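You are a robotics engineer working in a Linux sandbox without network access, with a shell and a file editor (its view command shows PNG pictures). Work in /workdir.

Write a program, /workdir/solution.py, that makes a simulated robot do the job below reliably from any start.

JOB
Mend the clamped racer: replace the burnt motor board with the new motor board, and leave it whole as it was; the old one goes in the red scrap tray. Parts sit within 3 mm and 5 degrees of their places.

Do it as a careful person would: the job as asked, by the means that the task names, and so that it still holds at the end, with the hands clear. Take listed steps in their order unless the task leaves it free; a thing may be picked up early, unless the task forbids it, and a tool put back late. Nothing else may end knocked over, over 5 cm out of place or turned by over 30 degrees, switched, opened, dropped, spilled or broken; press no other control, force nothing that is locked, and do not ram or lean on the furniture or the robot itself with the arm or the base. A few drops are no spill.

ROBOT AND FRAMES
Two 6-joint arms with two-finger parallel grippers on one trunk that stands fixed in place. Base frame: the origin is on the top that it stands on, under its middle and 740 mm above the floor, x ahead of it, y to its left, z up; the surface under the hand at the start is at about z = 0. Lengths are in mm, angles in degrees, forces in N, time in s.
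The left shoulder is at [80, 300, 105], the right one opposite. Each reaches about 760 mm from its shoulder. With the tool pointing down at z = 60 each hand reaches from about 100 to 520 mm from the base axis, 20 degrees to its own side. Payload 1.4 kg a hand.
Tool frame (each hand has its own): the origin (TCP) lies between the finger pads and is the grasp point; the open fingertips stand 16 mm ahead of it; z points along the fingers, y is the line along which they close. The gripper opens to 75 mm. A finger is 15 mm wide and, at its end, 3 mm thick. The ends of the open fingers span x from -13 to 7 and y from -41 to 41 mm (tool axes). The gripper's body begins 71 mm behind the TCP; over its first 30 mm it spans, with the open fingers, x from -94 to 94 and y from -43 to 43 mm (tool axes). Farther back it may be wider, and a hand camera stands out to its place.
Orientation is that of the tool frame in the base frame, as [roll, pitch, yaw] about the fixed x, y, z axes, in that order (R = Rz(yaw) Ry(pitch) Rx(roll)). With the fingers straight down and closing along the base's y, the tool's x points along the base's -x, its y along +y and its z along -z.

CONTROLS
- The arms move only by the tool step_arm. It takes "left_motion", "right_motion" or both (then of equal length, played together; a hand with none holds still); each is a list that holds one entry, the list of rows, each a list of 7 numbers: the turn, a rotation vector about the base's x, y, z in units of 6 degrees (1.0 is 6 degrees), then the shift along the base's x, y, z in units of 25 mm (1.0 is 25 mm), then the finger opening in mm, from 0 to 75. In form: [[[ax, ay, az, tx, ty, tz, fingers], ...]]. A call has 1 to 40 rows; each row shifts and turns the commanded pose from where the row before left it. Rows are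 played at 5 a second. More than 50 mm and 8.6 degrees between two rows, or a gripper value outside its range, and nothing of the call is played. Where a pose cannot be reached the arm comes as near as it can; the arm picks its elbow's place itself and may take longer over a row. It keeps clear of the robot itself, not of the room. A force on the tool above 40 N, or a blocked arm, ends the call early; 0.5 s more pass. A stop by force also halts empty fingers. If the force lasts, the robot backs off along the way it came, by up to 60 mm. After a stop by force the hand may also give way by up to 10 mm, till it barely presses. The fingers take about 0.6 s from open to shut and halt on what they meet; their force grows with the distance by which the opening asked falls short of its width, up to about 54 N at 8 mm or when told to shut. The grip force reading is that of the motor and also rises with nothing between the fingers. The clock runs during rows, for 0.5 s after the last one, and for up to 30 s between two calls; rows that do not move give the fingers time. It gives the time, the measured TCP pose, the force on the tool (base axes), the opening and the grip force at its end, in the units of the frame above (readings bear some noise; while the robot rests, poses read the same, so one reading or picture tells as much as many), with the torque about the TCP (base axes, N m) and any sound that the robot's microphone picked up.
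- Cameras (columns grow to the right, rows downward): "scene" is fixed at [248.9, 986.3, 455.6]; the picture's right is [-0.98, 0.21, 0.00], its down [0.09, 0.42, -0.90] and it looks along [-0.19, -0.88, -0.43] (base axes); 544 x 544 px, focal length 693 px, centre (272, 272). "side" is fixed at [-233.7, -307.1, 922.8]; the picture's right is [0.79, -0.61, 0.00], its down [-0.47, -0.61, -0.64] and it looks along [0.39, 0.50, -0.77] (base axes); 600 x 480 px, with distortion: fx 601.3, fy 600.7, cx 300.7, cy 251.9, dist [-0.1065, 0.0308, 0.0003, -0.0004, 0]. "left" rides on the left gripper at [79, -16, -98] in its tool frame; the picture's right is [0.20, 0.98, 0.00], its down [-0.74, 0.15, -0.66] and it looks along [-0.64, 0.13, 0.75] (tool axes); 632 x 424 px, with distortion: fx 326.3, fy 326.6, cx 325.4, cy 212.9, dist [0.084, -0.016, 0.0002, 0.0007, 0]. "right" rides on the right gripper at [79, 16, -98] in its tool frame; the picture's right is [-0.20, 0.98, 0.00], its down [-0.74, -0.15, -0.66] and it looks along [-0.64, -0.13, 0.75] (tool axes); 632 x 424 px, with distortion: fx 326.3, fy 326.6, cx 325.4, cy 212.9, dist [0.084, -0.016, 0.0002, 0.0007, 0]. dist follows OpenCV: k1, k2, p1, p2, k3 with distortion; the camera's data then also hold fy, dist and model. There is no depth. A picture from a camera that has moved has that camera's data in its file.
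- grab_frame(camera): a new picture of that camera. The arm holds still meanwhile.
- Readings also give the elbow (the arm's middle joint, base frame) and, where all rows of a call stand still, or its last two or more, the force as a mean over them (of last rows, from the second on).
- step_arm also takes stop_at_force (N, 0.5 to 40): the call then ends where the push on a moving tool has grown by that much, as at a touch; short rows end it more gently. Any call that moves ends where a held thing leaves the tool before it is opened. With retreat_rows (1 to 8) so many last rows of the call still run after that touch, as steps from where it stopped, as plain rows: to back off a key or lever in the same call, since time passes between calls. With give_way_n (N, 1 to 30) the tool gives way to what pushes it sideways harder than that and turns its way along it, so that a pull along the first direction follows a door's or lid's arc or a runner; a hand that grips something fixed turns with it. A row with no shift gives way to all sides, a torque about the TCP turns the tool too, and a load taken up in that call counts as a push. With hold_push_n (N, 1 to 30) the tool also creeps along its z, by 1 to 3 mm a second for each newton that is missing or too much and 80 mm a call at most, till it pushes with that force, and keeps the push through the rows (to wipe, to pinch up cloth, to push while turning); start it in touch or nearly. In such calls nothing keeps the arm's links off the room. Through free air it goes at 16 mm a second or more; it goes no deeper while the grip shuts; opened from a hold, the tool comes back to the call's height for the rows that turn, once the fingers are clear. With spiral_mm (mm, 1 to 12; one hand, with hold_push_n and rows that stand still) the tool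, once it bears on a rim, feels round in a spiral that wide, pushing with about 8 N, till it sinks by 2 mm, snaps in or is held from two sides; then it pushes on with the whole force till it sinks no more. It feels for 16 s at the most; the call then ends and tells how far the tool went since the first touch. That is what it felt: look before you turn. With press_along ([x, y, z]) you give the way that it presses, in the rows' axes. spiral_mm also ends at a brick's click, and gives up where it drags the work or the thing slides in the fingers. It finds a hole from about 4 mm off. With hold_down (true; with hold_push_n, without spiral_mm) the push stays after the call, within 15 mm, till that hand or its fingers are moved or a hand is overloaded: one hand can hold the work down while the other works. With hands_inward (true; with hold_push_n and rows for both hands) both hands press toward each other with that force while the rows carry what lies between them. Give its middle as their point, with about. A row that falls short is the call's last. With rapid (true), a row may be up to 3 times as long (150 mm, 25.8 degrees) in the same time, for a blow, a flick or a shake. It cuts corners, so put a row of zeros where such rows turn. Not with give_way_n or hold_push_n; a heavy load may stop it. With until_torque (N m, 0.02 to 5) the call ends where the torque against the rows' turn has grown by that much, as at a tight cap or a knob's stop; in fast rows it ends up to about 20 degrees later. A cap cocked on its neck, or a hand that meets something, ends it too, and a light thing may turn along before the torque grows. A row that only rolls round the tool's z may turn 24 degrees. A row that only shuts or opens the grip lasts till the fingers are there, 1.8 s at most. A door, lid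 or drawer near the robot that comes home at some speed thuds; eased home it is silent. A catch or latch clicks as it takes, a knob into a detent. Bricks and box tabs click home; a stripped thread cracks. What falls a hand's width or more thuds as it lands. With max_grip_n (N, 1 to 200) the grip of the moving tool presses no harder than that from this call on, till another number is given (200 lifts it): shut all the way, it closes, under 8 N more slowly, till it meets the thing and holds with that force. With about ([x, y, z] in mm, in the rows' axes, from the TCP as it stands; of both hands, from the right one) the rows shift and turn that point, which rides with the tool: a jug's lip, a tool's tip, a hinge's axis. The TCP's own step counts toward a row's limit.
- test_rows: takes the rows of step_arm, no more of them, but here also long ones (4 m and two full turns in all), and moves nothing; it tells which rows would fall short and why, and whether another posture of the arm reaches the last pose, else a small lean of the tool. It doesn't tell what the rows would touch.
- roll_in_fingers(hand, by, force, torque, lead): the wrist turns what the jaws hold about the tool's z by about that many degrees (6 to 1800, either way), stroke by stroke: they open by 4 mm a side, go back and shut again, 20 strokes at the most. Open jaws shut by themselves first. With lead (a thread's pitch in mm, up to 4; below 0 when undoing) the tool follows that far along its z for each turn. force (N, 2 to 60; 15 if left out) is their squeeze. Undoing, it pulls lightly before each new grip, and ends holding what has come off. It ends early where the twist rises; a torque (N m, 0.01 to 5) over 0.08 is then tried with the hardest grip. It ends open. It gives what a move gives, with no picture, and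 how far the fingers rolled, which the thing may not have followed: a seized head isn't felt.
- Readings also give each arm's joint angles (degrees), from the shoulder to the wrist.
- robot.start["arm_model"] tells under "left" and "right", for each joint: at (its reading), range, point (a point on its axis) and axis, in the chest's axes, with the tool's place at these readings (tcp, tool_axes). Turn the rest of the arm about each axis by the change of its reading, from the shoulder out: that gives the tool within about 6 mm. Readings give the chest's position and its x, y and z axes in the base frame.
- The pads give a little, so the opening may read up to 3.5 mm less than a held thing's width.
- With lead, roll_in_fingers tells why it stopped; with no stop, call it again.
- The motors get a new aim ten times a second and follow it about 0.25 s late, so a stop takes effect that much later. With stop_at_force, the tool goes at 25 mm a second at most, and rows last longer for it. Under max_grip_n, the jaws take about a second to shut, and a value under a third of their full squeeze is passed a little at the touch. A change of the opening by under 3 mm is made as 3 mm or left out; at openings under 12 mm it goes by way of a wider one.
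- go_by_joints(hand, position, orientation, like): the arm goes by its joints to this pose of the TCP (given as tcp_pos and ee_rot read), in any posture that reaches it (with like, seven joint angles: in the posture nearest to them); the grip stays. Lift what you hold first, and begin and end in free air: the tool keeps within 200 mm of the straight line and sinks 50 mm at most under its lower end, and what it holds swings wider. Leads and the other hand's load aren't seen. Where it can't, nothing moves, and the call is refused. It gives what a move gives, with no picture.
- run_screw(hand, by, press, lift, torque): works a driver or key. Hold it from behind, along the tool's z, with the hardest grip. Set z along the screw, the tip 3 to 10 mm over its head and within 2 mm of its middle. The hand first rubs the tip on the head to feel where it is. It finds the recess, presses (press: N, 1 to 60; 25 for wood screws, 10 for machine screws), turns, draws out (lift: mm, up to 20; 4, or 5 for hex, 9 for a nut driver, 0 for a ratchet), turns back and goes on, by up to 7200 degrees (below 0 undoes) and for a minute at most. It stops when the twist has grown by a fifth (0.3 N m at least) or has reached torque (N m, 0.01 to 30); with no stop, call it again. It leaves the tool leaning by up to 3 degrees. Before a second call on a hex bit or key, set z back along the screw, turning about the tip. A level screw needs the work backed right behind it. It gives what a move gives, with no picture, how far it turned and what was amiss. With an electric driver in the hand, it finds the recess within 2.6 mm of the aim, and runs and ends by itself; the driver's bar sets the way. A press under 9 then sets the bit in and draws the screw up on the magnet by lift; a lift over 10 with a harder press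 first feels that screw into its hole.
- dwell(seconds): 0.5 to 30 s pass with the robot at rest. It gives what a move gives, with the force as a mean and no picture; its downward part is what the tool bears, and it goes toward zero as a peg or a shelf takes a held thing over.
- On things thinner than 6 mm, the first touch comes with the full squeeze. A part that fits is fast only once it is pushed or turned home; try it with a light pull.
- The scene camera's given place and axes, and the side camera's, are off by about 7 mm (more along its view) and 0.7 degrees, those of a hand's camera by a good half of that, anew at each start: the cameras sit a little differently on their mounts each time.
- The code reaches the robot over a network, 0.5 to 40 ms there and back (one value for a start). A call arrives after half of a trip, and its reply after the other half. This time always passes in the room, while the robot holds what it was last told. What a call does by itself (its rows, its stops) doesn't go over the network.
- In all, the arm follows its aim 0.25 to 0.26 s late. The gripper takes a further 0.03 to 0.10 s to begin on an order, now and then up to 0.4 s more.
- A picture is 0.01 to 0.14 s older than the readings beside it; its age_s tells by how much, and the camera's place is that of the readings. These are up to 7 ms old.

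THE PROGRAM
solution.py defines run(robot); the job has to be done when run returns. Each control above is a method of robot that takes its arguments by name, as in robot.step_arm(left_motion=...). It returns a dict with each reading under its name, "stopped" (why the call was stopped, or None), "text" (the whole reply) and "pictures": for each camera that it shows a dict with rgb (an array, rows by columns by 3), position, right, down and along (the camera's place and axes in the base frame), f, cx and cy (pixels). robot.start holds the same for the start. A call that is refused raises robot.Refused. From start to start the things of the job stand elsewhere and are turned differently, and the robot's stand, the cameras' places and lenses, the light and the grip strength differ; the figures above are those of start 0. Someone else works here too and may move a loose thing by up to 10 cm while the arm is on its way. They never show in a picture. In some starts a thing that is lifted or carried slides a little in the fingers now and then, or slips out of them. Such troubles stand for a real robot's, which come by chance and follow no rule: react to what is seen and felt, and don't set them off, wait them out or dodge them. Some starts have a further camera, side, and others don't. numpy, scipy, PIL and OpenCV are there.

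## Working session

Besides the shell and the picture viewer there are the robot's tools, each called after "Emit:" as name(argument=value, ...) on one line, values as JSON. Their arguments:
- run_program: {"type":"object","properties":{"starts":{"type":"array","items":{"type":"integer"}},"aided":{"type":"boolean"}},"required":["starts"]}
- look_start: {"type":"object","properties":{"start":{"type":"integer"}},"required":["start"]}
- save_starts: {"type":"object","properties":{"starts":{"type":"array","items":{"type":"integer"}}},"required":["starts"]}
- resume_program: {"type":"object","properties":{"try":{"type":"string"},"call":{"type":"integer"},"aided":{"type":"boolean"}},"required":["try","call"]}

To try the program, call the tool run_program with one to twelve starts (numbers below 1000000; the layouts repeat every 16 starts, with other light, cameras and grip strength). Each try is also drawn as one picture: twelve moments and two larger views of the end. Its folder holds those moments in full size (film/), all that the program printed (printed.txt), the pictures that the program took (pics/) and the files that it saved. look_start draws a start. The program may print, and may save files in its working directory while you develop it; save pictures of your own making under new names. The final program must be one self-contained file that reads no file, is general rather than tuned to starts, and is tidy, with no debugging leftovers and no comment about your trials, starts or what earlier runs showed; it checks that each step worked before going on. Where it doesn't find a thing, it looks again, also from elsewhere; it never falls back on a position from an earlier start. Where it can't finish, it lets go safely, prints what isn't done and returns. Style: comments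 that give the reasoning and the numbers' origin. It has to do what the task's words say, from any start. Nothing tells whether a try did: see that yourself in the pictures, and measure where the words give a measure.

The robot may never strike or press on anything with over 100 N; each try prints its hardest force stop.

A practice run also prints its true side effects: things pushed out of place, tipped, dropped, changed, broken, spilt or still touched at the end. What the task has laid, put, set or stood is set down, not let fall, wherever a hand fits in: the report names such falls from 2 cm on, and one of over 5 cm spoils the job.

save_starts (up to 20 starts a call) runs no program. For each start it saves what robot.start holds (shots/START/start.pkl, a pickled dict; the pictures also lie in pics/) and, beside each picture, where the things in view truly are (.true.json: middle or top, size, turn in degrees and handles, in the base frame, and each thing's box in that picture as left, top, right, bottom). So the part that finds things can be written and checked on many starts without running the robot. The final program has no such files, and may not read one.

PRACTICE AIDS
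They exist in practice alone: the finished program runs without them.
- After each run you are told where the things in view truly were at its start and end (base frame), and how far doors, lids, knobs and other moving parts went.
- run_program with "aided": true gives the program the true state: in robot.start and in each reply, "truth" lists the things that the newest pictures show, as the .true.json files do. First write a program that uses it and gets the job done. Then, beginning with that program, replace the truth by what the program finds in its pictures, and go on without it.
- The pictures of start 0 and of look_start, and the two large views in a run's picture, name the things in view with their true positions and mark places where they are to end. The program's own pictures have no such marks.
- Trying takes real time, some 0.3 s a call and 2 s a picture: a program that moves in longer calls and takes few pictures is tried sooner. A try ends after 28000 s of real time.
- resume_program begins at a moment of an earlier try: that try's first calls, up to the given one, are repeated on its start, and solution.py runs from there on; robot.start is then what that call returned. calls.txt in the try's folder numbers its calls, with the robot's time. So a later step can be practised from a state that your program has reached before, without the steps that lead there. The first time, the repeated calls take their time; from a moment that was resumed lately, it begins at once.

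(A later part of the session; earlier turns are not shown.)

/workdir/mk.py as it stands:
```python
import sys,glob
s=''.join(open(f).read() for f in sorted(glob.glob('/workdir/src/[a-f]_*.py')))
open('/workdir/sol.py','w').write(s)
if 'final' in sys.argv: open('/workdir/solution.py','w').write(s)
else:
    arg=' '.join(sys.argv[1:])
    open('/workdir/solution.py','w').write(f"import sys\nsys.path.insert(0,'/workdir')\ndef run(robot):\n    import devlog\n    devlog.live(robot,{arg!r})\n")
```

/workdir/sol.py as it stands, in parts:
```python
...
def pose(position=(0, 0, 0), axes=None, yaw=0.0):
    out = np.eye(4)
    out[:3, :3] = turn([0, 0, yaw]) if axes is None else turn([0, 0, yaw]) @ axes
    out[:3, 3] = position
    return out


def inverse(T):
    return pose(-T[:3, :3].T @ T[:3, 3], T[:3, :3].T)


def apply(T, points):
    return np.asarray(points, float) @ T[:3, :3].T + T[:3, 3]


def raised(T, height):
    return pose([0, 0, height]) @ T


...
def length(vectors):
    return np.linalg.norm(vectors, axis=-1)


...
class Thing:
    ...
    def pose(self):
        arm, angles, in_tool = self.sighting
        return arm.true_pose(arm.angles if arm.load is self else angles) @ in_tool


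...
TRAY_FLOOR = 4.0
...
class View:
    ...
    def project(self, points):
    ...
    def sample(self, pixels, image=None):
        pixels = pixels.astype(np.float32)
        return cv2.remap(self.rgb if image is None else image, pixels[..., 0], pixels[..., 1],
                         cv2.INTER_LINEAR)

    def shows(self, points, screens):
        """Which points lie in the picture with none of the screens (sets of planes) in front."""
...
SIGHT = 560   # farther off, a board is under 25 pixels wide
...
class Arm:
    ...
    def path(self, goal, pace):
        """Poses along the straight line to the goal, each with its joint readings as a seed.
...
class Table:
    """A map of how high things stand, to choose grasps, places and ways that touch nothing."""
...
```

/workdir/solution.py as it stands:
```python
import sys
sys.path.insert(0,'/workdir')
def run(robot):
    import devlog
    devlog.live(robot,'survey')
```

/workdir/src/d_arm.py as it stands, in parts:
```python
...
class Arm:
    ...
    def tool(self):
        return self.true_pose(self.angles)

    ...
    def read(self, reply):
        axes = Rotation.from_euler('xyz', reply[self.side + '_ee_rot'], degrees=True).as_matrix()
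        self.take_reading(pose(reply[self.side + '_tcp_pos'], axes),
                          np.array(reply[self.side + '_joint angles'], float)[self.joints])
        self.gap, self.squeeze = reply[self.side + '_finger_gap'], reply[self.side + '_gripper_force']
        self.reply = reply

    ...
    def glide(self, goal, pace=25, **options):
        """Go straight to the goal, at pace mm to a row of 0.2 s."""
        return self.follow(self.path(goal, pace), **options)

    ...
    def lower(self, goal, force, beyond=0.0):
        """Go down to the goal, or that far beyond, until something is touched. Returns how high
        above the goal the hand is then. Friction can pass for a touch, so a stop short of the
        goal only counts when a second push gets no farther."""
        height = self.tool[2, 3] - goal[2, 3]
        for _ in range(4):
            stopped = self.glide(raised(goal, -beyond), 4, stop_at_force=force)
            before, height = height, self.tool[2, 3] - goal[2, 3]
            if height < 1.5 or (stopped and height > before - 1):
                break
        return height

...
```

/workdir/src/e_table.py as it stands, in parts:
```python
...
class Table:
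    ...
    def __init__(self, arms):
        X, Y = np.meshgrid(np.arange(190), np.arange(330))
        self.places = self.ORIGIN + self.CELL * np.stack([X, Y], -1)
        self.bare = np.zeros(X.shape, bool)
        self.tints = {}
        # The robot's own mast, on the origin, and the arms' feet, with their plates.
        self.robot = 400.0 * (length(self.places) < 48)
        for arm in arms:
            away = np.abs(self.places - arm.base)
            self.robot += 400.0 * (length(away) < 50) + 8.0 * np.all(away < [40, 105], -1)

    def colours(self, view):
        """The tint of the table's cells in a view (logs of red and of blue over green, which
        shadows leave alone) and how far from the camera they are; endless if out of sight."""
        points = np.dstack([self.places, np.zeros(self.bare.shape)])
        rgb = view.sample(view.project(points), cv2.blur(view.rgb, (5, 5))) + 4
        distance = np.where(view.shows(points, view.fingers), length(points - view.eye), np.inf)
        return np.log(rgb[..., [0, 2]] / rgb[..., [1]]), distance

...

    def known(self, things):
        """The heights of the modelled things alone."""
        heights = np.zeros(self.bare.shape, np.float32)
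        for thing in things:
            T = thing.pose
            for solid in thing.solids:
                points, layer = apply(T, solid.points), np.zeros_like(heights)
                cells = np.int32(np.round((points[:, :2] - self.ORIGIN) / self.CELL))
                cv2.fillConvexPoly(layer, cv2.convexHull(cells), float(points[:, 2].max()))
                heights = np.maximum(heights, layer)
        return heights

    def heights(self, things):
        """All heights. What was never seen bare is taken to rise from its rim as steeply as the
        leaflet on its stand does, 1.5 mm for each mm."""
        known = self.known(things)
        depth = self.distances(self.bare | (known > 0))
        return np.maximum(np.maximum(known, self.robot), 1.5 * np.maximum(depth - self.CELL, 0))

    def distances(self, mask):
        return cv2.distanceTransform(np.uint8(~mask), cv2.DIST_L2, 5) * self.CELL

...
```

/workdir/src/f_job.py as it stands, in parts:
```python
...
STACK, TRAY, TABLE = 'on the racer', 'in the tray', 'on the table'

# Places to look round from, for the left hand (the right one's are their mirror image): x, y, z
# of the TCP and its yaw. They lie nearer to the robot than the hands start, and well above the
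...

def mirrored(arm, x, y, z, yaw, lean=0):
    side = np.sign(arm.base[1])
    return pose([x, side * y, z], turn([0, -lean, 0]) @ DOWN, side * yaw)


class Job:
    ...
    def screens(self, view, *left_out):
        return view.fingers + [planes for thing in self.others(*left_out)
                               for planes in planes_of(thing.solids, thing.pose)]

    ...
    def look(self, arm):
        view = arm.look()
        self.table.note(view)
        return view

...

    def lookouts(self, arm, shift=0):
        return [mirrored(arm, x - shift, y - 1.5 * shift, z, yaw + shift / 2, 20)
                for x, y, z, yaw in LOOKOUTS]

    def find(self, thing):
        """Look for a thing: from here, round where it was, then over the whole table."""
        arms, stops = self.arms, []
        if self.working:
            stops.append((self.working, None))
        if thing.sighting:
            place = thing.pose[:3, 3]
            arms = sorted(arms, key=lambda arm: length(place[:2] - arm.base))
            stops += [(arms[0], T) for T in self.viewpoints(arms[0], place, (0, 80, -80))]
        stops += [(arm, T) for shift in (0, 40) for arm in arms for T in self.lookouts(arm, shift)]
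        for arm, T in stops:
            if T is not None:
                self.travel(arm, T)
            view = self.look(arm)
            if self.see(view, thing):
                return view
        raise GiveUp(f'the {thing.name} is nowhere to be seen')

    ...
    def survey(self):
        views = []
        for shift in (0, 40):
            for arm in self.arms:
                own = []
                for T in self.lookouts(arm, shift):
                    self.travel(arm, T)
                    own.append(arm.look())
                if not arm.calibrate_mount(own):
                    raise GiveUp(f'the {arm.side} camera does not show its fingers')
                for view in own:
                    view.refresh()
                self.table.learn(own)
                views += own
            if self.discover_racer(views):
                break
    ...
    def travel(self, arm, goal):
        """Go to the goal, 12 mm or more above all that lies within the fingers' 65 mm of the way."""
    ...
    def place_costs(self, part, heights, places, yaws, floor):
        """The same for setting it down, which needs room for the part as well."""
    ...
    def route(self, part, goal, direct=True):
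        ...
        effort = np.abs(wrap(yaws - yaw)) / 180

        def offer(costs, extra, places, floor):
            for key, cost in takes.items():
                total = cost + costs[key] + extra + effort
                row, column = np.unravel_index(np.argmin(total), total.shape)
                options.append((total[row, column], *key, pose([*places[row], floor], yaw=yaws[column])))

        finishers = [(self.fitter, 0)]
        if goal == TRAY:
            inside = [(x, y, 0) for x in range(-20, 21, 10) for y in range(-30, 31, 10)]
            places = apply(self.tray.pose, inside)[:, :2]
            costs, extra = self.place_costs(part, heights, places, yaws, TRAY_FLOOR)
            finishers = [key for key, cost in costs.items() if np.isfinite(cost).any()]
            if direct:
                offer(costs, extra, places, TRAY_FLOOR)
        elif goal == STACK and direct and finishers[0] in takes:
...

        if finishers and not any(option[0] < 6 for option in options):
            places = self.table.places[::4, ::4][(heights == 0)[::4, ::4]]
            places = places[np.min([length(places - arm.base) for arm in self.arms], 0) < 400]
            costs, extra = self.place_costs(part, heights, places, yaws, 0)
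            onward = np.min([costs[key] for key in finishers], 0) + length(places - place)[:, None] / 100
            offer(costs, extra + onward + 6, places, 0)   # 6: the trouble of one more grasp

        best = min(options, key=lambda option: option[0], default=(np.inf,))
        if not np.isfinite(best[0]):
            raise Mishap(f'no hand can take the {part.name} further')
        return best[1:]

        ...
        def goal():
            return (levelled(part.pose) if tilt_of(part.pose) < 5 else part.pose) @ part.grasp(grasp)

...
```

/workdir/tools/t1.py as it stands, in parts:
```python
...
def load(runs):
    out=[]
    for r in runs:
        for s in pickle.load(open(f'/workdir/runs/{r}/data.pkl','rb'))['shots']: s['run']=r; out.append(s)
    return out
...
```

```bash
cd /workdir; cat > tools/tint2.py <<'E'
import sys; sys.path.insert(0,'/workdir')
import sol,numpy as np,cv2,pickle,json,devlog
data=pickle.load(open('/tmp/tint.pkl','rb'))
X,Y=np.meshgrid(np.arange(190),np.arange(330)); pl=sol.Table.ORIGIN+4*np.stack([X,Y],-1)
def leaf(n):
    t=[x for x in json.load(open(f'shots/{n%16}/pics/000_side.true.json'))['things']+json.load(open(f'shots/{n%16}/pics/000_scene.true.json'))['things'] if x['name']=='leaflet'][0]
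    return sol.apply(sol.inverse(sol.pose(t['centre'],yaw=t['yaw']+90)),np.dstack([pl,X*0]))
np.set_printoptions(precision=2,suppress=True,linewidth=200)
for n,(V,known) in data.items():
    L=leaf(n); on=(L[...,0]>-75)&(L[...,0]<96)&(np.abs(L[...,1])<185)
    tab=(L[...,0]<-125)&(pl[...,0]>120)&(np.abs(pl[...,1])<520)&(cv2.dilate(known,np.ones((25,25)))==0)
    for side in ('left','right'):
        f=lambda m:np.vstack([rgb[m&(d<500)] for s,rgb,d in V if s==side])+4
        a,b=f(tab),f(on); y=lambda c:np.log(np.sqrt(c[:,0]*c[:,1])/c[:,2]); rg=lambda c:np.log(c[:,0]/c[:,1])
        print(n,side[0],'table y',np.percentile(y(a),[2,10,50,90,98]),'rg',np.percentile(rg(a),[2,50,98]),'| leaf',np.percentile(y(b),[25,50,75,90]),np.median(rg(b)).round(2))
E
python tools/tint2.py
```

```text
0 l table y [0.25 0.27 0.28 0.29 0.32] rg [0.07 0.08 0.1 ] | leaf [0.12 0.13 0.15 0.27] 0.06
0 r table y [0.12 0.26 0.28 0.32 0.33] rg [0.08 0.12 0.13] | leaf [0.16 0.18 0.2  0.27] 0.1
15 l table y [0.12 0.22 0.24 0.28 0.32] rg [0.04 0.06 0.1 ] | leaf [0.1  0.11 0.13 0.16] 0.04
15 r table y [0.19 0.2  0.24 0.26 0.28] rg [0.04 0.05 0.08] | leaf [0.06 0.07 0.08 0.15] 0.02
17 l table y [0.2  0.2  0.22 0.24 0.25] rg [0.03 0.04 0.05] | leaf [0.07 0.07 0.08 0.16] 0.02
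17 r table y [0.19 0.2  0.23 0.25 0.25] rg [0.04 0.05 0.05] | leaf [0.09 0.09 0.09 0.16] 0.03
18 l table y [0.24 0.24 0.25 0.27 0.28] rg [0.07 0.07 0.08] | leaf [0.11 0.11 0.12 0.15] 0.05Traceback (most recent call last):
  File "/workdir/tools/tint2.py", line 15, in <module>
    print(n,side[0],'table y',np.percentile(y(a),[2,10,50,90,98]),'rg',np.percentile(rg(a),[2,50,98]),'| leaf',np.percentile(y(b),[25,50,75,90]),np.median(rg(b)).round(2))
                                                                                                               ~~~~~~~~~~~~~^^^^^^^^^^^^^^^^^^^^
    return _quantile_unchecked(
        a, q, axis, out, overwrite_input, method, keepdims, weights)
    return _ureduce(a,
                    func=_quantile_ureduce_func,
    ...<5 lines>...
                    overwrite_input=overwrite_input,
                    method=method)
    r = func(a, **kwargs)
    result = _quantile(arr,
                       quantiles=q,
    ...<2 lines>...
                       out=out,
                       weights=wgt)
    slices_having_nans = np.isnan(arr[-1, ...])
                                  ~~~^^^^^^^^^
IndexError: index -1 is out of bounds for axis 0 with size 0
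```

```bash
cd /workdir; sed -i 's/^        print(n,side/        if len(b)>50: print(n,side/' tools/tint2.py; python tools/tint2.py | tail -19
```

```text
18 l table y [0.24 0.24 0.25 0.27 0.28] rg [0.07 0.07 0.08] | leaf [0.11 0.11 0.12 0.15] 0.05
19 l table y [0.17 0.17 0.19 0.2  0.21] rg [0.05 0.06 0.07] | leaf [0.04 0.05 0.06 0.12] 0.03
19 r table y [0.16 0.17 0.18 0.23 0.25] rg [0.05 0.06 0.08] | leaf [0.07 0.11 0.15 0.17] 0.05
20 l table y [0.21 0.21 0.25 0.26 0.27] rg [0.01 0.02 0.04] | leaf [0.08 0.09 0.1  0.13] 0.0
20 r table y [0.25 0.26 0.29 0.31 0.34] rg [0.08 0.1  0.11] | leaf [0.13 0.14 0.16 0.24] 0.07
21 l table y [0.21 0.22 0.24 0.25 0.28] rg [0.05 0.06 0.09] | leaf [0.09 0.1  0.11 0.18] 0.04
21 r table y [0.23 0.24 0.26 0.29 0.3 ] rg [0.05 0.06 0.07] | leaf [0.12 0.13 0.16 0.23] 0.04
22 l table y [0.13 0.14 0.15 0.17 0.18] rg [-0.    0.    0.01] | leaf [-0.    0.01  0.02  0.12] -0.02
22 r table y [0.17 0.18 0.21 0.26 0.29] rg [0.05 0.05 0.08] | leaf [0.06 0.06 0.1  0.2 ] 0.03
25 l table y [0.24 0.24 0.27 0.28 0.29] rg [0.05 0.06 0.07] | leaf [0.11 0.11 0.12 0.15] 0.04
25 r table y [0.23 0.24 0.27 0.29 0.29] rg [0.05 0.06 0.07] | leaf [0.12 0.12 0.16 0.24] 0.04
26 l table y [0.22 0.26 0.28 0.3  0.32] rg [-0.    0.04  0.05] | leaf [0.13 0.14 0.15 0.22] 0.02
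27 l table y [0.29 0.3  0.31 0.33 0.34] rg [0.06 0.07 0.1 ] | leaf [0.17 0.18 0.19 0.24] 0.05
27 r table y [0.09 0.1  0.13 0.16 0.18] rg [-0.    0.    0.02] | leaf [-0.01 -0.    0.    0.04] -0.01
28 l table y [0.22 0.23 0.24 0.26 0.3 ] rg [0.06 0.06 0.09] | leaf [0.08 0.09 0.1  0.17] 0.04
28 r table y [0.11 0.12 0.14 0.21 0.23] rg [-0.01 -0.    0.02] | leaf [0.   0.01 0.11 0.14] -0.02
29 l table y [0.33 0.34 0.37 0.38 0.42] rg [0.15 0.15 0.2 ] | leaf [0.21 0.22 0.23 0.26] 0.13
29 r table y [0.26 0.27 0.31 0.33 0.34] rg [0.07 0.08 0.09] | leaf [0.16 0.16 0.17 0.17] 0.06
30 l table y [0.2  0.21 0.24 0.25 0.26] rg [0.05 0.06 0.08] | leaf [0.08 0.08 0.09 0.14] 0.04
```

```bash
cd /workdir/src; python - <<'E'
s=open('e_table.py').read()
a=s.index("    def colours(self, view):"); b=s.index("    def known(self")
s=s[:a]+'''    def colours(self, view, screens):
        """The tint of the table's cells in a view, as logs of yellow over blue and of red over
        green, which shadows leave alone; and a weight that falls with the distance."""
        points = np.dstack([self.places, np.zeros(self.votes.shape)])
        logs = np.log(view.sample(view.project(points), cv2.blur(view.rgb, (5, 5))) + 4)
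        distance = length(points - view.eye)
        return (logs @ [[0.5, 1], [0.5, -1], [-1, 0]],
                view.shows(points, screens) * (distance < SIGHT) * (200 / distance) ** 2)

    def learn(self, views):
        """Near the robot a camera sees mostly table, which tells its tint in that camera."""
        seen = [self.colours(view, view.fingers) for view in views]
        near = (self.places[..., 0] > 100) & (self.places[..., 0] < 290)
        self.tints[views[0].arm] = np.median(
            np.vstack([tint[near & (weight > 0)] for tint, weight in seen]), 0)

    def note(self, view, screens):
        """The table's yellow varies by 0.03; the leaflet's paper has 0.13 less of it."""
        tint, weight = self.colours(view, screens)
        alike = np.all(np.abs(tint - self.tints[view.arm] - [0.015, 0]) < [0.08, 0.05], -1)
        self.votes += weight * np.where(alike, 1, -1)

    def note_under(self, part):
        """What a part covers is table, and will be free once it is gone."""
        self.votes[length(self.places - part.pose[:2, 3]) < length(part.half) + 10] = 5

'''+s[b:]
s=s.replace("self.bare = np.zeros(X.shape, bool)","self.votes = np.zeros(X.shape)   # above 0 where bare table was seen")
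s=s.replace("np.zeros(self.bare.shape, np.float32)","np.zeros(self.votes.shape, np.float32)")
s=s.replace('''        known = self.known(things)
        depth = self.distances(self.bare | (known > 0))
''','''        known = self.known(things)
        explained = np.uint8((self.votes > 0) | (known > 0))
        # Specks under 28 mm across that pass for table are pictures on the leaflet.
        depth = self.distances(cv2.morphologyEx(explained, cv2.MORPH_OPEN, np.ones((7, 7), np.uint8)) > 0)
''')
open('e_table.py','w').write(s)

s=open('f_job.py').read()
a=s.index("# Places to look round from"); b=s.index("def mirrored")
s=s[:a]+'''# Two rounds of places to look from, for the left hand (the right one's are their mirror image):
# x, y, z of the TCP, its yaw, and how far the fingers lean forward. Each round covers all of the
# table that the hands can reach. They lie nearer to the robot than the hands start, where
# nothing tall stands.
LOOKOUTS = (((225, 330, 160, 75, 20), (225, 370, 140, -45, 0), (200, 250, 140, -90, 20),
             (150, 130, 180, -105, 10), (200, 170, 160, 30, 10)),
            ((200, 370, 160, 75, 10), (200, 330, 140, -30, 0), (225, 250, 140, -75, 0),
             (200, 130, 160, -120, 0), (225, 130, 160, -90, 0), (225, 210, 160, 45, 10)))
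REST = (225, 320, 130, 0, 0)


'''+s[b:]
s=s.replace("def mirrored(arm, x, y, z, yaw, lean=0):","def mirrored(arm, x, y, z, yaw, lean):")
a=s.index("    def lookouts(self"); b=s.index("    def find(self")
s=s[:a]+s[b:]
s=s.replace("stops += [(arm, T) for shift in (0, 40) for arm in arms for T in self.lookouts(arm, shift)]","stops += [(arm, mirrored(arm, *lookout)) for lookouts in LOOKOUTS for arm in arms\n                  for lookout in lookouts]")
s=s.replace('''        for shift in (0, 40):
            for arm in self.arms:
                own = []
                for T in self.lookouts(arm, shift):
                    self.travel(arm, T)
''','''        for lookouts in LOOKOUTS:
            for arm in self.arms:
                own = []
                for lookout in lookouts:
                    self.travel(arm, mirrored(arm, *lookout))
''')
s=s.replace("self.table.note(view)","self.table.note(view, self.screens(view))")
a=s.index("        finishers = [(self.fitter, 0)]"); b=s.index("        best = min(options")
s=s[:a]+'''        finishers = {(self.fitter, 0): 0.0}   # the grasps that serve at the goal, and their cost there
        if goal == TRAY:
            inside = [(x, y, 0) for x in range(-20, 21, 10) for y in range(-30, 31, 10)]
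            places = apply(self.tray.pose, inside)[:, :2]
            costs, extra = self.place_costs(part, heights, places, yaws, TRAY_FLOOR)
            finishers = {key: np.min(cost + extra) for key, cost in costs.items()}
            if direct:
                offer(costs, extra, places, TRAY_FLOOR)
        elif goal == STACK and direct and (self.fitter, 0) in takes:
            options.append((takes[self.fitter, 0], self.fitter, 0, STACK))

        least = DETOUR + min(takes.values()) + min(finishers.values())
        if all(option[0] > least for option in options):
            places = self.table.places[::4, ::4][(heights == 0)[::4, ::4]]
            places = places[np.min([length(places - arm.base) for arm in self.arms], 0) < 400]
            costs, extra = self.place_costs(part, heights, places, yaws, 0)
            onward = np.min([costs[key] + cost for key, cost in finishers.items()], 0)
            offer(costs, extra + onward + DETOUR + length(places - place)[:, None] / 100, places, 0)

'''+s[b:]
s=s.replace("REST = (225, 320, 130, 0, 0)\n","REST = (225, 320, 130, 0, 0)\n\nDETOUR = 6   # the cost of one more grasp, on the scale of strain and crowding\n")
open('f_job.py','w').write(s)

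s=open('d_arm.py').read()
s=s.replace('''        goal only counts when a second push gets no farther."""
        height = self.tool[2, 3] - goal[2, 3]
        for _ in range(4):
            stopped = self.glide(raised(goal, -beyond), 4, stop_at_force=force)
            before, height = height, self.tool[2, 3] - goal[2, 3]
            if height < 1.5 or (stopped and height > before - 1):
''','''        goal only counts when a second push gets hardly farther."""
        height = np.inf
        for _ in range(4):
            stopped = self.glide(raised(goal, -beyond), 4, stop_at_force=force)
            before, height = height, self.tool[2, 3] - goal[2, 3]
            if height < 1.5 or (stopped and height > before - 3):
''')
open('d_arm.py','w').write(s)
E
cd ..; python mk.py
```

```text
(no output)
```

Emit:
run_program(starts=[0,22,15])

```text
start 0: the program ran to its end; ended at 255 s after 167 calls; force stops 0; side effects: none; picture: runs/014_start0/film.png
truly, at the start (base frame, mm): new motor board middle [151.0, 14.0, 5.0], turned -95.0 degrees; drone canopy middle [197.0, 160.0, 58.0], turned -90.0 degrees; red scrap tray top [200.0, 450.0, 4.0], turned -90.0 degrees; leaflet middle [404.0, 237.0, 133.0], turned -92.0 degrees; glue gun middle [565.0, -360.0, 18.0], turned -86.0 degrees; scrap tray middle [200.0, 450.0, 13.0], turned -90.0 degrees
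truly, at the end (base frame, mm): new motor board middle [205.0, 160.0, 49.0], turned -90.0 degrees; drone canopy middle [197.0, 160.0, 59.0], turned -90.0 degrees; burnt motor board middle [196.0, 450.0, 9.0], turned -90.0 degrees; red scrap tray top [200.0, 450.0, 4.0], turned -90.0 degrees; scrap tray middle [200.0, 450.0, 13.0], turned -90.0 degrees; leaflet middle [404.0, 237.0, 133.0], turned -92.0 degrees; glue gun middle [565.0, -360.0, 18.0], turned -86.0 degrees
Done: the new motor board is in the racer, the burnt one in the tray.

start 22: the program ran to its end; ended at 323 s after 295 calls; force stops 0; side effects: none; picture: runs/014_start22/film.png
truly, at the start (base frame, mm): new motor board middle [67.0, -147.0, 5.0], turned 74.0 degrees; drone canopy middle [197.0, 60.0, 58.0], turned -90.0 degrees; red scrap tray top [200.0, 350.0, 4.0], turned -90.0 degrees; scrap tray middle [200.0, 350.0, 13.0], turned -90.0 degrees; glue gun middle [565.0, -460.0, 18.0], turned -86.0 degrees; leaflet middle [450.0, -11.0, 133.0], turned -92.0 degrees; duct tape middle [565.0, 580.0, 24.0], turned -94.0 degrees
truly, at the end (base frame, mm): new motor board middle [67.0, -147.0, 5.0], turned 74.0 degrees; flight controller middle [316.0, 234.0, 5.0], turned -75.0 degrees; drone canopy middle [229.0, 211.0, 18.0], turned -150.0 degrees; burnt motor board middle [198.0, 362.0, 9.0], turned -105.0 degrees; red scrap tray top [200.0, 350.0, 4.0], turned -90.0 degrees; scrap tray middle [200.0, 350.0, 13.0], turned -90.0 degrees; leaflet middle [450.0, -11.0, 133.0], turned -92.0 degrees; duct tape middle [565.0, 580.0, 24.0], turned -94.0 degrees
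hand does not get over the new motor board; trying again
the hand does not get over the new motor board; trying again
the hand does not get over the new motor board; trying again
the hand does not get over the new motor board; trying again
the hand does not get over the new motor board; trying again
the hand does not get over the new motor board; trying again
the hand does not get over the new motor board; trying again
the hand does not get over the new motor board; trying again
the hand does not get over the new motor board; trying again
Stopped: the new motor board could not be brought on the racer.
Not done: new motor board on the racer; flight controller on the racer; canopy on the racer

start 15: the program ran to its end; ended at 257 s after 168 calls; force stops 0; side effects: none; picture: runs/014_start15/film.png
truly, at the start (base frame, mm): new motor board middle [133.0, -158.0, 5.0], turned 69.0 degrees; drone canopy middle [247.0, -140.0, 58.0], turned -90.0 degrees; red scrap tray top [250.0, 150.0, 4.0], turned -90.0 degrees; leaflet middle [504.0, -156.0, 133.0], turned -86.0 degrees; scrap tray middle [250.0, 150.0, 13.0], turned -90.0 degrees; duct tape middle [615.0, 380.0, 24.0], turned -94.0 degrees; glue gun middle [615.0, -660.0, 18.0], turned -86.0 degrees
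truly, at the end (base frame, mm): new motor board middle [255.0, -140.0, 49.0], turned -90.0 degrees; drone canopy middle [247.0, -140.0, 59.0], turned -90.0 degrees; burnt motor board middle [253.0, 149.0, 9.0], turned 94.0 degrees; red scrap tray top [250.0, 150.0, 4.0], turned -90.0 degrees; scrap tray middle [250.0, 150.0, 13.0], turned -90.0 degrees; leaflet middle [504.0, -156.0, 133.0], turned -86.0 degrees; duct tape middle [615.0, 380.0, 24.0], turned -94.0 degrees
the burnt motor board lies otherwise than planned for; trying again
Done: the new motor board is in the racer, the burnt one in the tray.
```

```bash
cd /workdir && ls && wc -l src/* && cat src/a_geometry.py src/b_models.py
```

```text
P.pkl
__pycache__
dev.py
devlog.py
kin.py
mk.py
models.py
pics
runs
shots
sol.py
solution.py
src
start0
tools
track.py
vis0.py
  128 src/a_geometry.py
  211 src/b_models.py
  230 src/c_vision.py
  216 src/d_arm.py
  100 src/e_table.py
  540 src/f_job.py
 1425 total
"""Replace the burnt motor board of the clamped racer.

The racer carries a stack on four posts: motor board, flight controller, canopy. The program
takes the stack apart, lays the burnt board in the red tray and builds the stack up again round
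the new board.

The arms' readings are some degrees off and the posts leave under a millimetre of play, so every
grasp and every fit is steered by the hand's own camera: outline models of the things are laid
over the picture, and the same sightings correct the readings of the joints.

Lengths are in mm, angles in degrees, forces in N. A pose is a 4 x 4 matrix.
"""
import cv2
import numpy as np
from scipy.ndimage import gaussian_filter1d
from scipy.optimize import lsq_linear
from scipy.spatial import ConvexHull
from scipy.spatial.transform import Rotation


class Mishap(Exception):
    """A step did not work, but may work at another attempt."""


class GiveUp(Exception):
    """The job cannot be finished."""


# ---------------------------------------------------------------------------------- geometry

DOWN = np.diag([-1.0, 1.0, -1.0])   # fingers down, closing along y, camera looking toward +x
CORNERS = ((1, 1), (-1, 1), (-1, -1), (1, -1))


def turn(vector):
    return cv2.Rodrigues(np.radians(np.array(vector, float)))[0]


def turn_of(matrix):
    return np.degrees(cv2.Rodrigues(np.ascontiguousarray(matrix[:3, :3]))[0].ravel())


def pose(position=(0, 0, 0), axes=None, yaw=0.0):
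    out = np.eye(4)
    out[:3, :3] = turn([0, 0, yaw]) if axes is None else turn([0, 0, yaw]) @ axes
    out[:3, 3] = position
    return out


def inverse(T):
    return pose(-T[:3, :3].T @ T[:3, 3], T[:3, :3].T)


def apply(T, points):
    return np.asarray(points, float) @ T[:3, :3].T + T[:3, 3]


def raised(T, height):
    return pose([0, 0, height]) @ T


def moved(T, step, pivot):
    """T shifted by step[:3] and turned by step[3:6] about the pivot."""
    R = turn(step[3:6])
    return pose(pivot + step[:3] + R @ (T[:3, 3] - pivot), R @ T[:3, :3])


def difference(T, base):
    """The shift and the turn that take base to T."""
    return np.r_[T[:3, 3] - base[:3, 3], turn_of(T[:3, :3] @ base[:3, :3].T)]


def yaw_of(T):
    return float(np.degrees(np.arctan2(T[1, 0] - T[0, 1], T[0, 0] + T[1, 1])))


def tilt_of(T):
    return float(np.degrees(np.arccos(np.clip(T[2, 2], -1, 1))))


def levelled(T):
    return pose(T[:3, 3], yaw=yaw_of(T))


def wrap(angle):
    return (angle + 180) % 360 - 180


def length(vectors):
    return np.linalg.norm(vectors, axis=-1)


def rectangle(x0, x1, y0, y1, z=0.0):
    return np.array([(x0, y0, z), (x1, y0, z), (x1, y1, z), (x0, y1, z)], float)


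def disc(x, y, radius, z=0.0):
    a = np.radians(np.arange(0, 360, 30))
    return np.c_[x + radius * np.cos(a), y + radius * np.sin(a), np.full(len(a), z)]


def rounded(half_x, half_y, radius, z=0.0):
    """A rectangle with round corners."""
    return np.array([(sx * (half_x - radius) + radius * np.cos(a),
                      sy * (half_y - radius) + radius * np.sin(a), z)
                     for k, (sx, sy) in enumerate(CORNERS)
                     for a in np.radians(90 * k + np.array([0, 45, 90]))])


def arrow(tip, neck, tail, wing, shaft, z):
    """An arrow that points along -x: three places along it and two half widths."""
    side = [(neck, wing), (neck, shaft), (tail, shaft)]
    return np.array([(tip, 0, z)] + [(x, y, z) for x, y in side]
                    + [(x, -y, z) for x, y in side[::-1]], float)


def prism(polygon, z0, z1):
    return np.vstack([np.c_[polygon[:, :2], np.full(len(polygon), z)] for z in (z0, z1)])


class Solid:
    """A convex body, which hides what lies behind it and stands in the hand's way."""

    def __init__(self, *points):
        self.points = np.vstack(points)
        self.planes = np.unique(ConvexHull(self.points).equations.round(4), axis=0)


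# ------------------------------------------------------------------------------- the things

# Hue, the half width of its range and the least saturation of each paint.
HUES = {'red': (2, 16, 0.40), 'orange': (20, 14, 0.45), 'green': (128, 42, 0.22),
        'blue': (220, 26, 0.28), 'purple': (280, 32, 0.22)}

# For each kind of outline, a mix of red, green and blue that is higher inside it than outside.
MIXES = {'red': (1, -1.15, 0), 'orange': (1, -0.3, -0.7), 'green': (-1, 1, 0), 'blue': (-1, 0, 1),
         'purple': (0.5, -1, 0.5), 'hole': (0, 0, -1), 'rib': (0, 0, -1), 'strip': (-1, 1.15, 0),
         'white on grey': (0.5, 0.5, 0), 'white on green': (0.6, 0, 0.4),
         'white on purple': (0, 1, 0), 'finger': (-0.33, -0.33, -0.33)}

POST_PITCH = 15.25   # the posts stand on the usual 30.5 mm square
POST_TOP = 67.0      # above the table, as are the parts' seats


class Outline:
    """An edge to look for: a flat polygon or, with bulky, the silhouette of a convex body.

    inner and outer name the paint that must show on either side; sides picks some of a
    polygon's sides; reach (pixels) limits the search where a like edge lies close by.
    """

    def __init__(self, points, kind, bulky=False, inner=None, outer=None, sides=None, reach=99):
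        self.points = np.array(points, float)
        self.kind, self.bulky, self.inner, self.outer = kind, bulky, inner, outer
        self.sides, self.reach = sides, reach

    def lifted(self, height):
        return Outline(self.points + [0, 0, height], self.kind, self.bulky, self.inner,
                       self.outer, self.sides, self.reach)


class Thing:
    """A thing's model, and where it was last seen.

    Its origin is the middle of its underside and its x points to the racer's tail. patches are
    (polygon, weight) on its top face, positive where its paint shows. Turned by symmetry
    degrees it serves as well. All sizes were measured in the hand cameras' pictures.
    """

    def __init__(self, name, paint, half, height, outlines, solids, patches, symmetry=360):
        self.name, self.paint, self.half, self.height = name, paint, np.array(half), height
        self.outlines, self.solids, self.patches = outlines, solids, patches
        self.symmetry = symmetry
        self.lettering = None
        self.sighting = None   # (arm, its joint readings, the pose in its tool frame)
        self.trusted = False   # nothing is known to have moved it since

    def note(self, arm, angles, T):
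        """Keep the pose as the arm saw it, so that a later calibration corrects it too."""
        self.sighting = (arm, angles, inverse(arm.true_pose(angles)) @ T)

    @property
    def in_hand(self):
        return self.sighting[2]

    @property
    def pose(self):
        arm, angles, in_tool = self.sighting
        return arm.true_pose(arm.angles if arm.load is self else angles) @ in_tool


class Part(Thing):
    """A part of the stack. seat: its underside's height there; entry: the height from which
    on it fits closely; tips: how far above its underside the fingertips hold it; grasps: the
    hand's possible yaws against it."""

    def __init__(self, *model, seat, entry, tips, grasps, symmetry=360):
        super().__init__(*model, symmetry)
        self.seat, self.entry, self.tips, self.grasps = seat, entry, tips, grasps
        self.width = 2 * self.half[1]
        self.opening = min(self.width + 18, 75)   # 9 mm of room for each finger

    def grasp(self, yaw):
        """The tool's pose in the part's frame; the fingertips are 16 mm ahead of the TCP."""
        return pose([0, 0, self.tips + 16], DOWN, yaw)


def holes(radius, paint):
    return [Outline(disc(sx * POST_PITCH, sy * POST_PITCH, radius, 10), 'hole', outer=paint,
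                    reach=4) for sx, sy in CORNERS]


def face_patches(half):
    return [(rounded(half + 6, half + 6, 3), -0.4), (rounded(half, half, 3), 0.5)]


# Boards are held 3 mm above their underside, so that the fingertips stay off what lies below.
def motor_board(name, outlines, patches, symmetry):
    edge = rounded(21, 21, 3)
    outlines = [Outline(prism(edge, 7.5, 10), 'blue', True, 'blue')] + holes(1.75, 'blue') + outlines
    return Part(name, 'blue', (21, 21), 10, outlines, [Solid(prism(edge, 0, 10))],
                face_patches(21) + patches, seat=44, entry=POST_TOP, tips=3,
                grasps=(0, 90, 180, 270), symmetry=symmetry)


def burnt_board():
    return motor_board('burnt motor board', [], [(disc(0, 0, 9), -1)], 90)


def new_board():
    ribs = [Outline(rectangle(s * 8, s * 17.5, y - 0.7, y + 0.7, 10), 'rib', sides=[0, 2], reach=3)
            for s in (1, -1) for y in range(-8, 9, 4)]
    board = motor_board('new motor board', ribs, [(rectangle(-2.5, 2.5, -13.5, 13.5), -1)], 360)
    # Only its lettering, "4 x 45 A", tells which way round it lies. One sign to a millimetre,
    # as read from the racer's nose.
    board.lettering = np.array([[' +#'.index(sign) for sign in row] for row in LETTERING], float)
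    return board


LETTERING = ('  #+          +# ###+   +#+ ',
             ' +#+  ++ +    ##+##+    ### ',
             '+##+  +###   ###+###+  +### ',
             '#+##   ##+  +###+++##  ####+',
             '+###  +###  +###+#+##  ##+##',
             '  ++  ++ +     + +##   #  ++')


def flight_controller():
    body = prism(rounded(20, 20, 3), 0, 10)
    mark = arrow(-12.75, 0.1, 11.3, 9.3, 3.2, 10)
    outlines = [Outline(body, 'purple', True, 'purple'),
                Outline(mark, 'white on purple', outer='purple')] + holes(1.95, 'purple')
    return Part('flight controller', 'purple', (20, 20), 10, outlines, [Solid(body)],
                face_patches(20) + [(mark, -2.5)], seat=54, entry=POST_TOP, tips=3,
                grasps=(0, 90, 180, 270))


def canopy():
    body = np.vstack([prism(rounded(27, 27, 3.5), 0, 30.6), rounded(23.25, 23.25, 2.25, 36)])
    mark = arrow(-11.95, 0.1, 10.55, 8.75, 3.0, 36)
    outlines = [Outline(body, 'green', True, 'green'), Outline(mark, 'white on green', outer='green')]
    camera = Solid(prism(rectangle(-44, -27, -11, 11), 10, 32))
    # With its camera it is 70 mm long, too long for the fingers: it is only taken across.
    return Part('canopy', 'green', (27, 27), 36, outlines, [Solid(body), camera],
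                face_patches(24) + [(mark, -2.5)], seat=40, entry=44, tips=12, grasps=(0, 180))


def scrap_tray():
    body = np.vstack([rounded(52, 67, 10, 0), rounded(55, 70, 13, 25)])
    walls = [rectangle(s * 47, s * 55, -70, 70) for s in (1, -1)]
    walls += [rectangle(-55, 55, s * 62, s * 70) for s in (1, -1)]
    solids = [Solid(prism(rectangle(-52, 52, -67, 67), 0, TRAY_FLOOR))]
    solids += [Solid(prism(wall, 0, 25)) for wall in walls]
    return Thing('scrap tray', 'red', (55, 70), 25, [Outline(body, 'red', True, 'red')], solids,
                 [(rounded(70, 85, 20), -0.6), (rounded(55, 70, 13), 0.5)], 180)


TRAY_FLOOR = 4.0


def racer_frame():
    """The frame in its clamp; the origin is on the table, under the stack's middle."""
    outlines = [Outline(arrow(-55.1, -45.8, -37.8, 6.8, 2.35, 40), 'white on grey')]
    solids = [Solid(prism(rounded(62, 48, 6), 0, 6)), Solid(prism(rounded(58, 31, 10), 37, 40)),
              Solid(prism(rectangle(-23.5, 23.5, -23.5, 23.5), 40, 44))]
    for sx, sy in CORNERS:
        x, y = 72 * sx, 86 * sy   # a motor, at the end of an arm that points at the middle
        along = pose(yaw=np.degrees(np.arctan2(y, x)))
        beam = apply(along, prism(rectangle(30, 112, -6.6, 6.6), 35.1, 39.9))
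        solids += [Solid(beam), Solid(prism(disc(x, y, 14), 35, 56.4)),
                   Solid(prism(disc(x, y, 2.2), 56.4, 70)),
                   Solid(prism(disc(sx * POST_PITCH, sy * POST_PITCH, 1.5), 44, POST_TOP))]
        outlines += [Outline(apply(pose([x, y, 0], yaw=yaw), rectangle(6.7, 11.8, -2.4, 2.4, 56.45)),
                             'orange', inner='orange', reach=5) for yaw in range(30, 360, 60)]
        if sx < 0:   # the front arms are red, with a dark strip along them
            strip = apply(along, rectangle(50, 92, -3.05, 3.05, 40.4))
            outlines += [Outline(beam, 'red', True, 'red'),
                         Outline(strip, 'strip', outer='red', sides=[0, 2])]
    return Thing('racer', None, (86, 100), 70, outlines, solids, [])


def finger_outlines(gap):
    """The edges of the open fingers that the hand's camera sees, in the tool frame."""
    out = []
    for s in (1, -1):
        front = [(7, 0, 16), (7, 2.76, 16), (7, 7.54, -11), (7, 17.97, -36), (7, 0, -36)]
        inside = [(7, 0, 16), (-4.85, 0, 16), (-29, 0, -15), (7, 0, -15)]
        for points, sides in ((front, [0, 1, 2]), (inside, [0, 1])):
            out.append(Outline([(x, s * (gap / 2 + d), z) for x, d, z in points], 'finger',
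                               sides=sides))
    return out


# A finger's sections from the tip back: z and the least x in the tool frame, and its thickness.
FINGER_SECTIONS = ((16, -5, 3), (-11, -27, 7.5), (-40, -62, 20), (-62, -90, 29))


def hand_solids(gap):
    """The fingers and the gripper's body in the tool frame, 1 mm larger than they are."""
    out = [Solid(prism(rectangle(-94, 25, -70, 70), -62, -72))]
    for s in (1, -1):
        layers = [rectangle(x - 1, 8, s * (gap / 2 - 1), s * (gap / 2 + thick + 1), z + 1)
                  for z, x, thick in FINGER_SECTIONS]
        out += [Solid(*layers[:2]), Solid(*layers[1:])]
    return out


def hand_probes(gap):
    """Points round the hand and its camera, in the tool frame, to test the room it needs."""
    levels, backs, thicknesses = np.array(FINGER_SECTIONS[::-1], float).T
    points = []
    for z in range(16, -62, -13):   # each slice is taken as wide as it is at its top
        back, thick = (np.interp(z - 13, levels, values) for values in (backs, thicknesses))
        points += [(x, s * (gap / 2 + thick), z) for s in (1, -1)
                   for x in np.linspace(back, 7, int((7 - back) / 14) + 2)]
    points += [(x, y, -62) for x in (-94, 0, 47, 94) for y in (-43, 0, 43)]
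    return np.array(points + [(112, y, -75) for y in (-35, 0, 35)], float)
```

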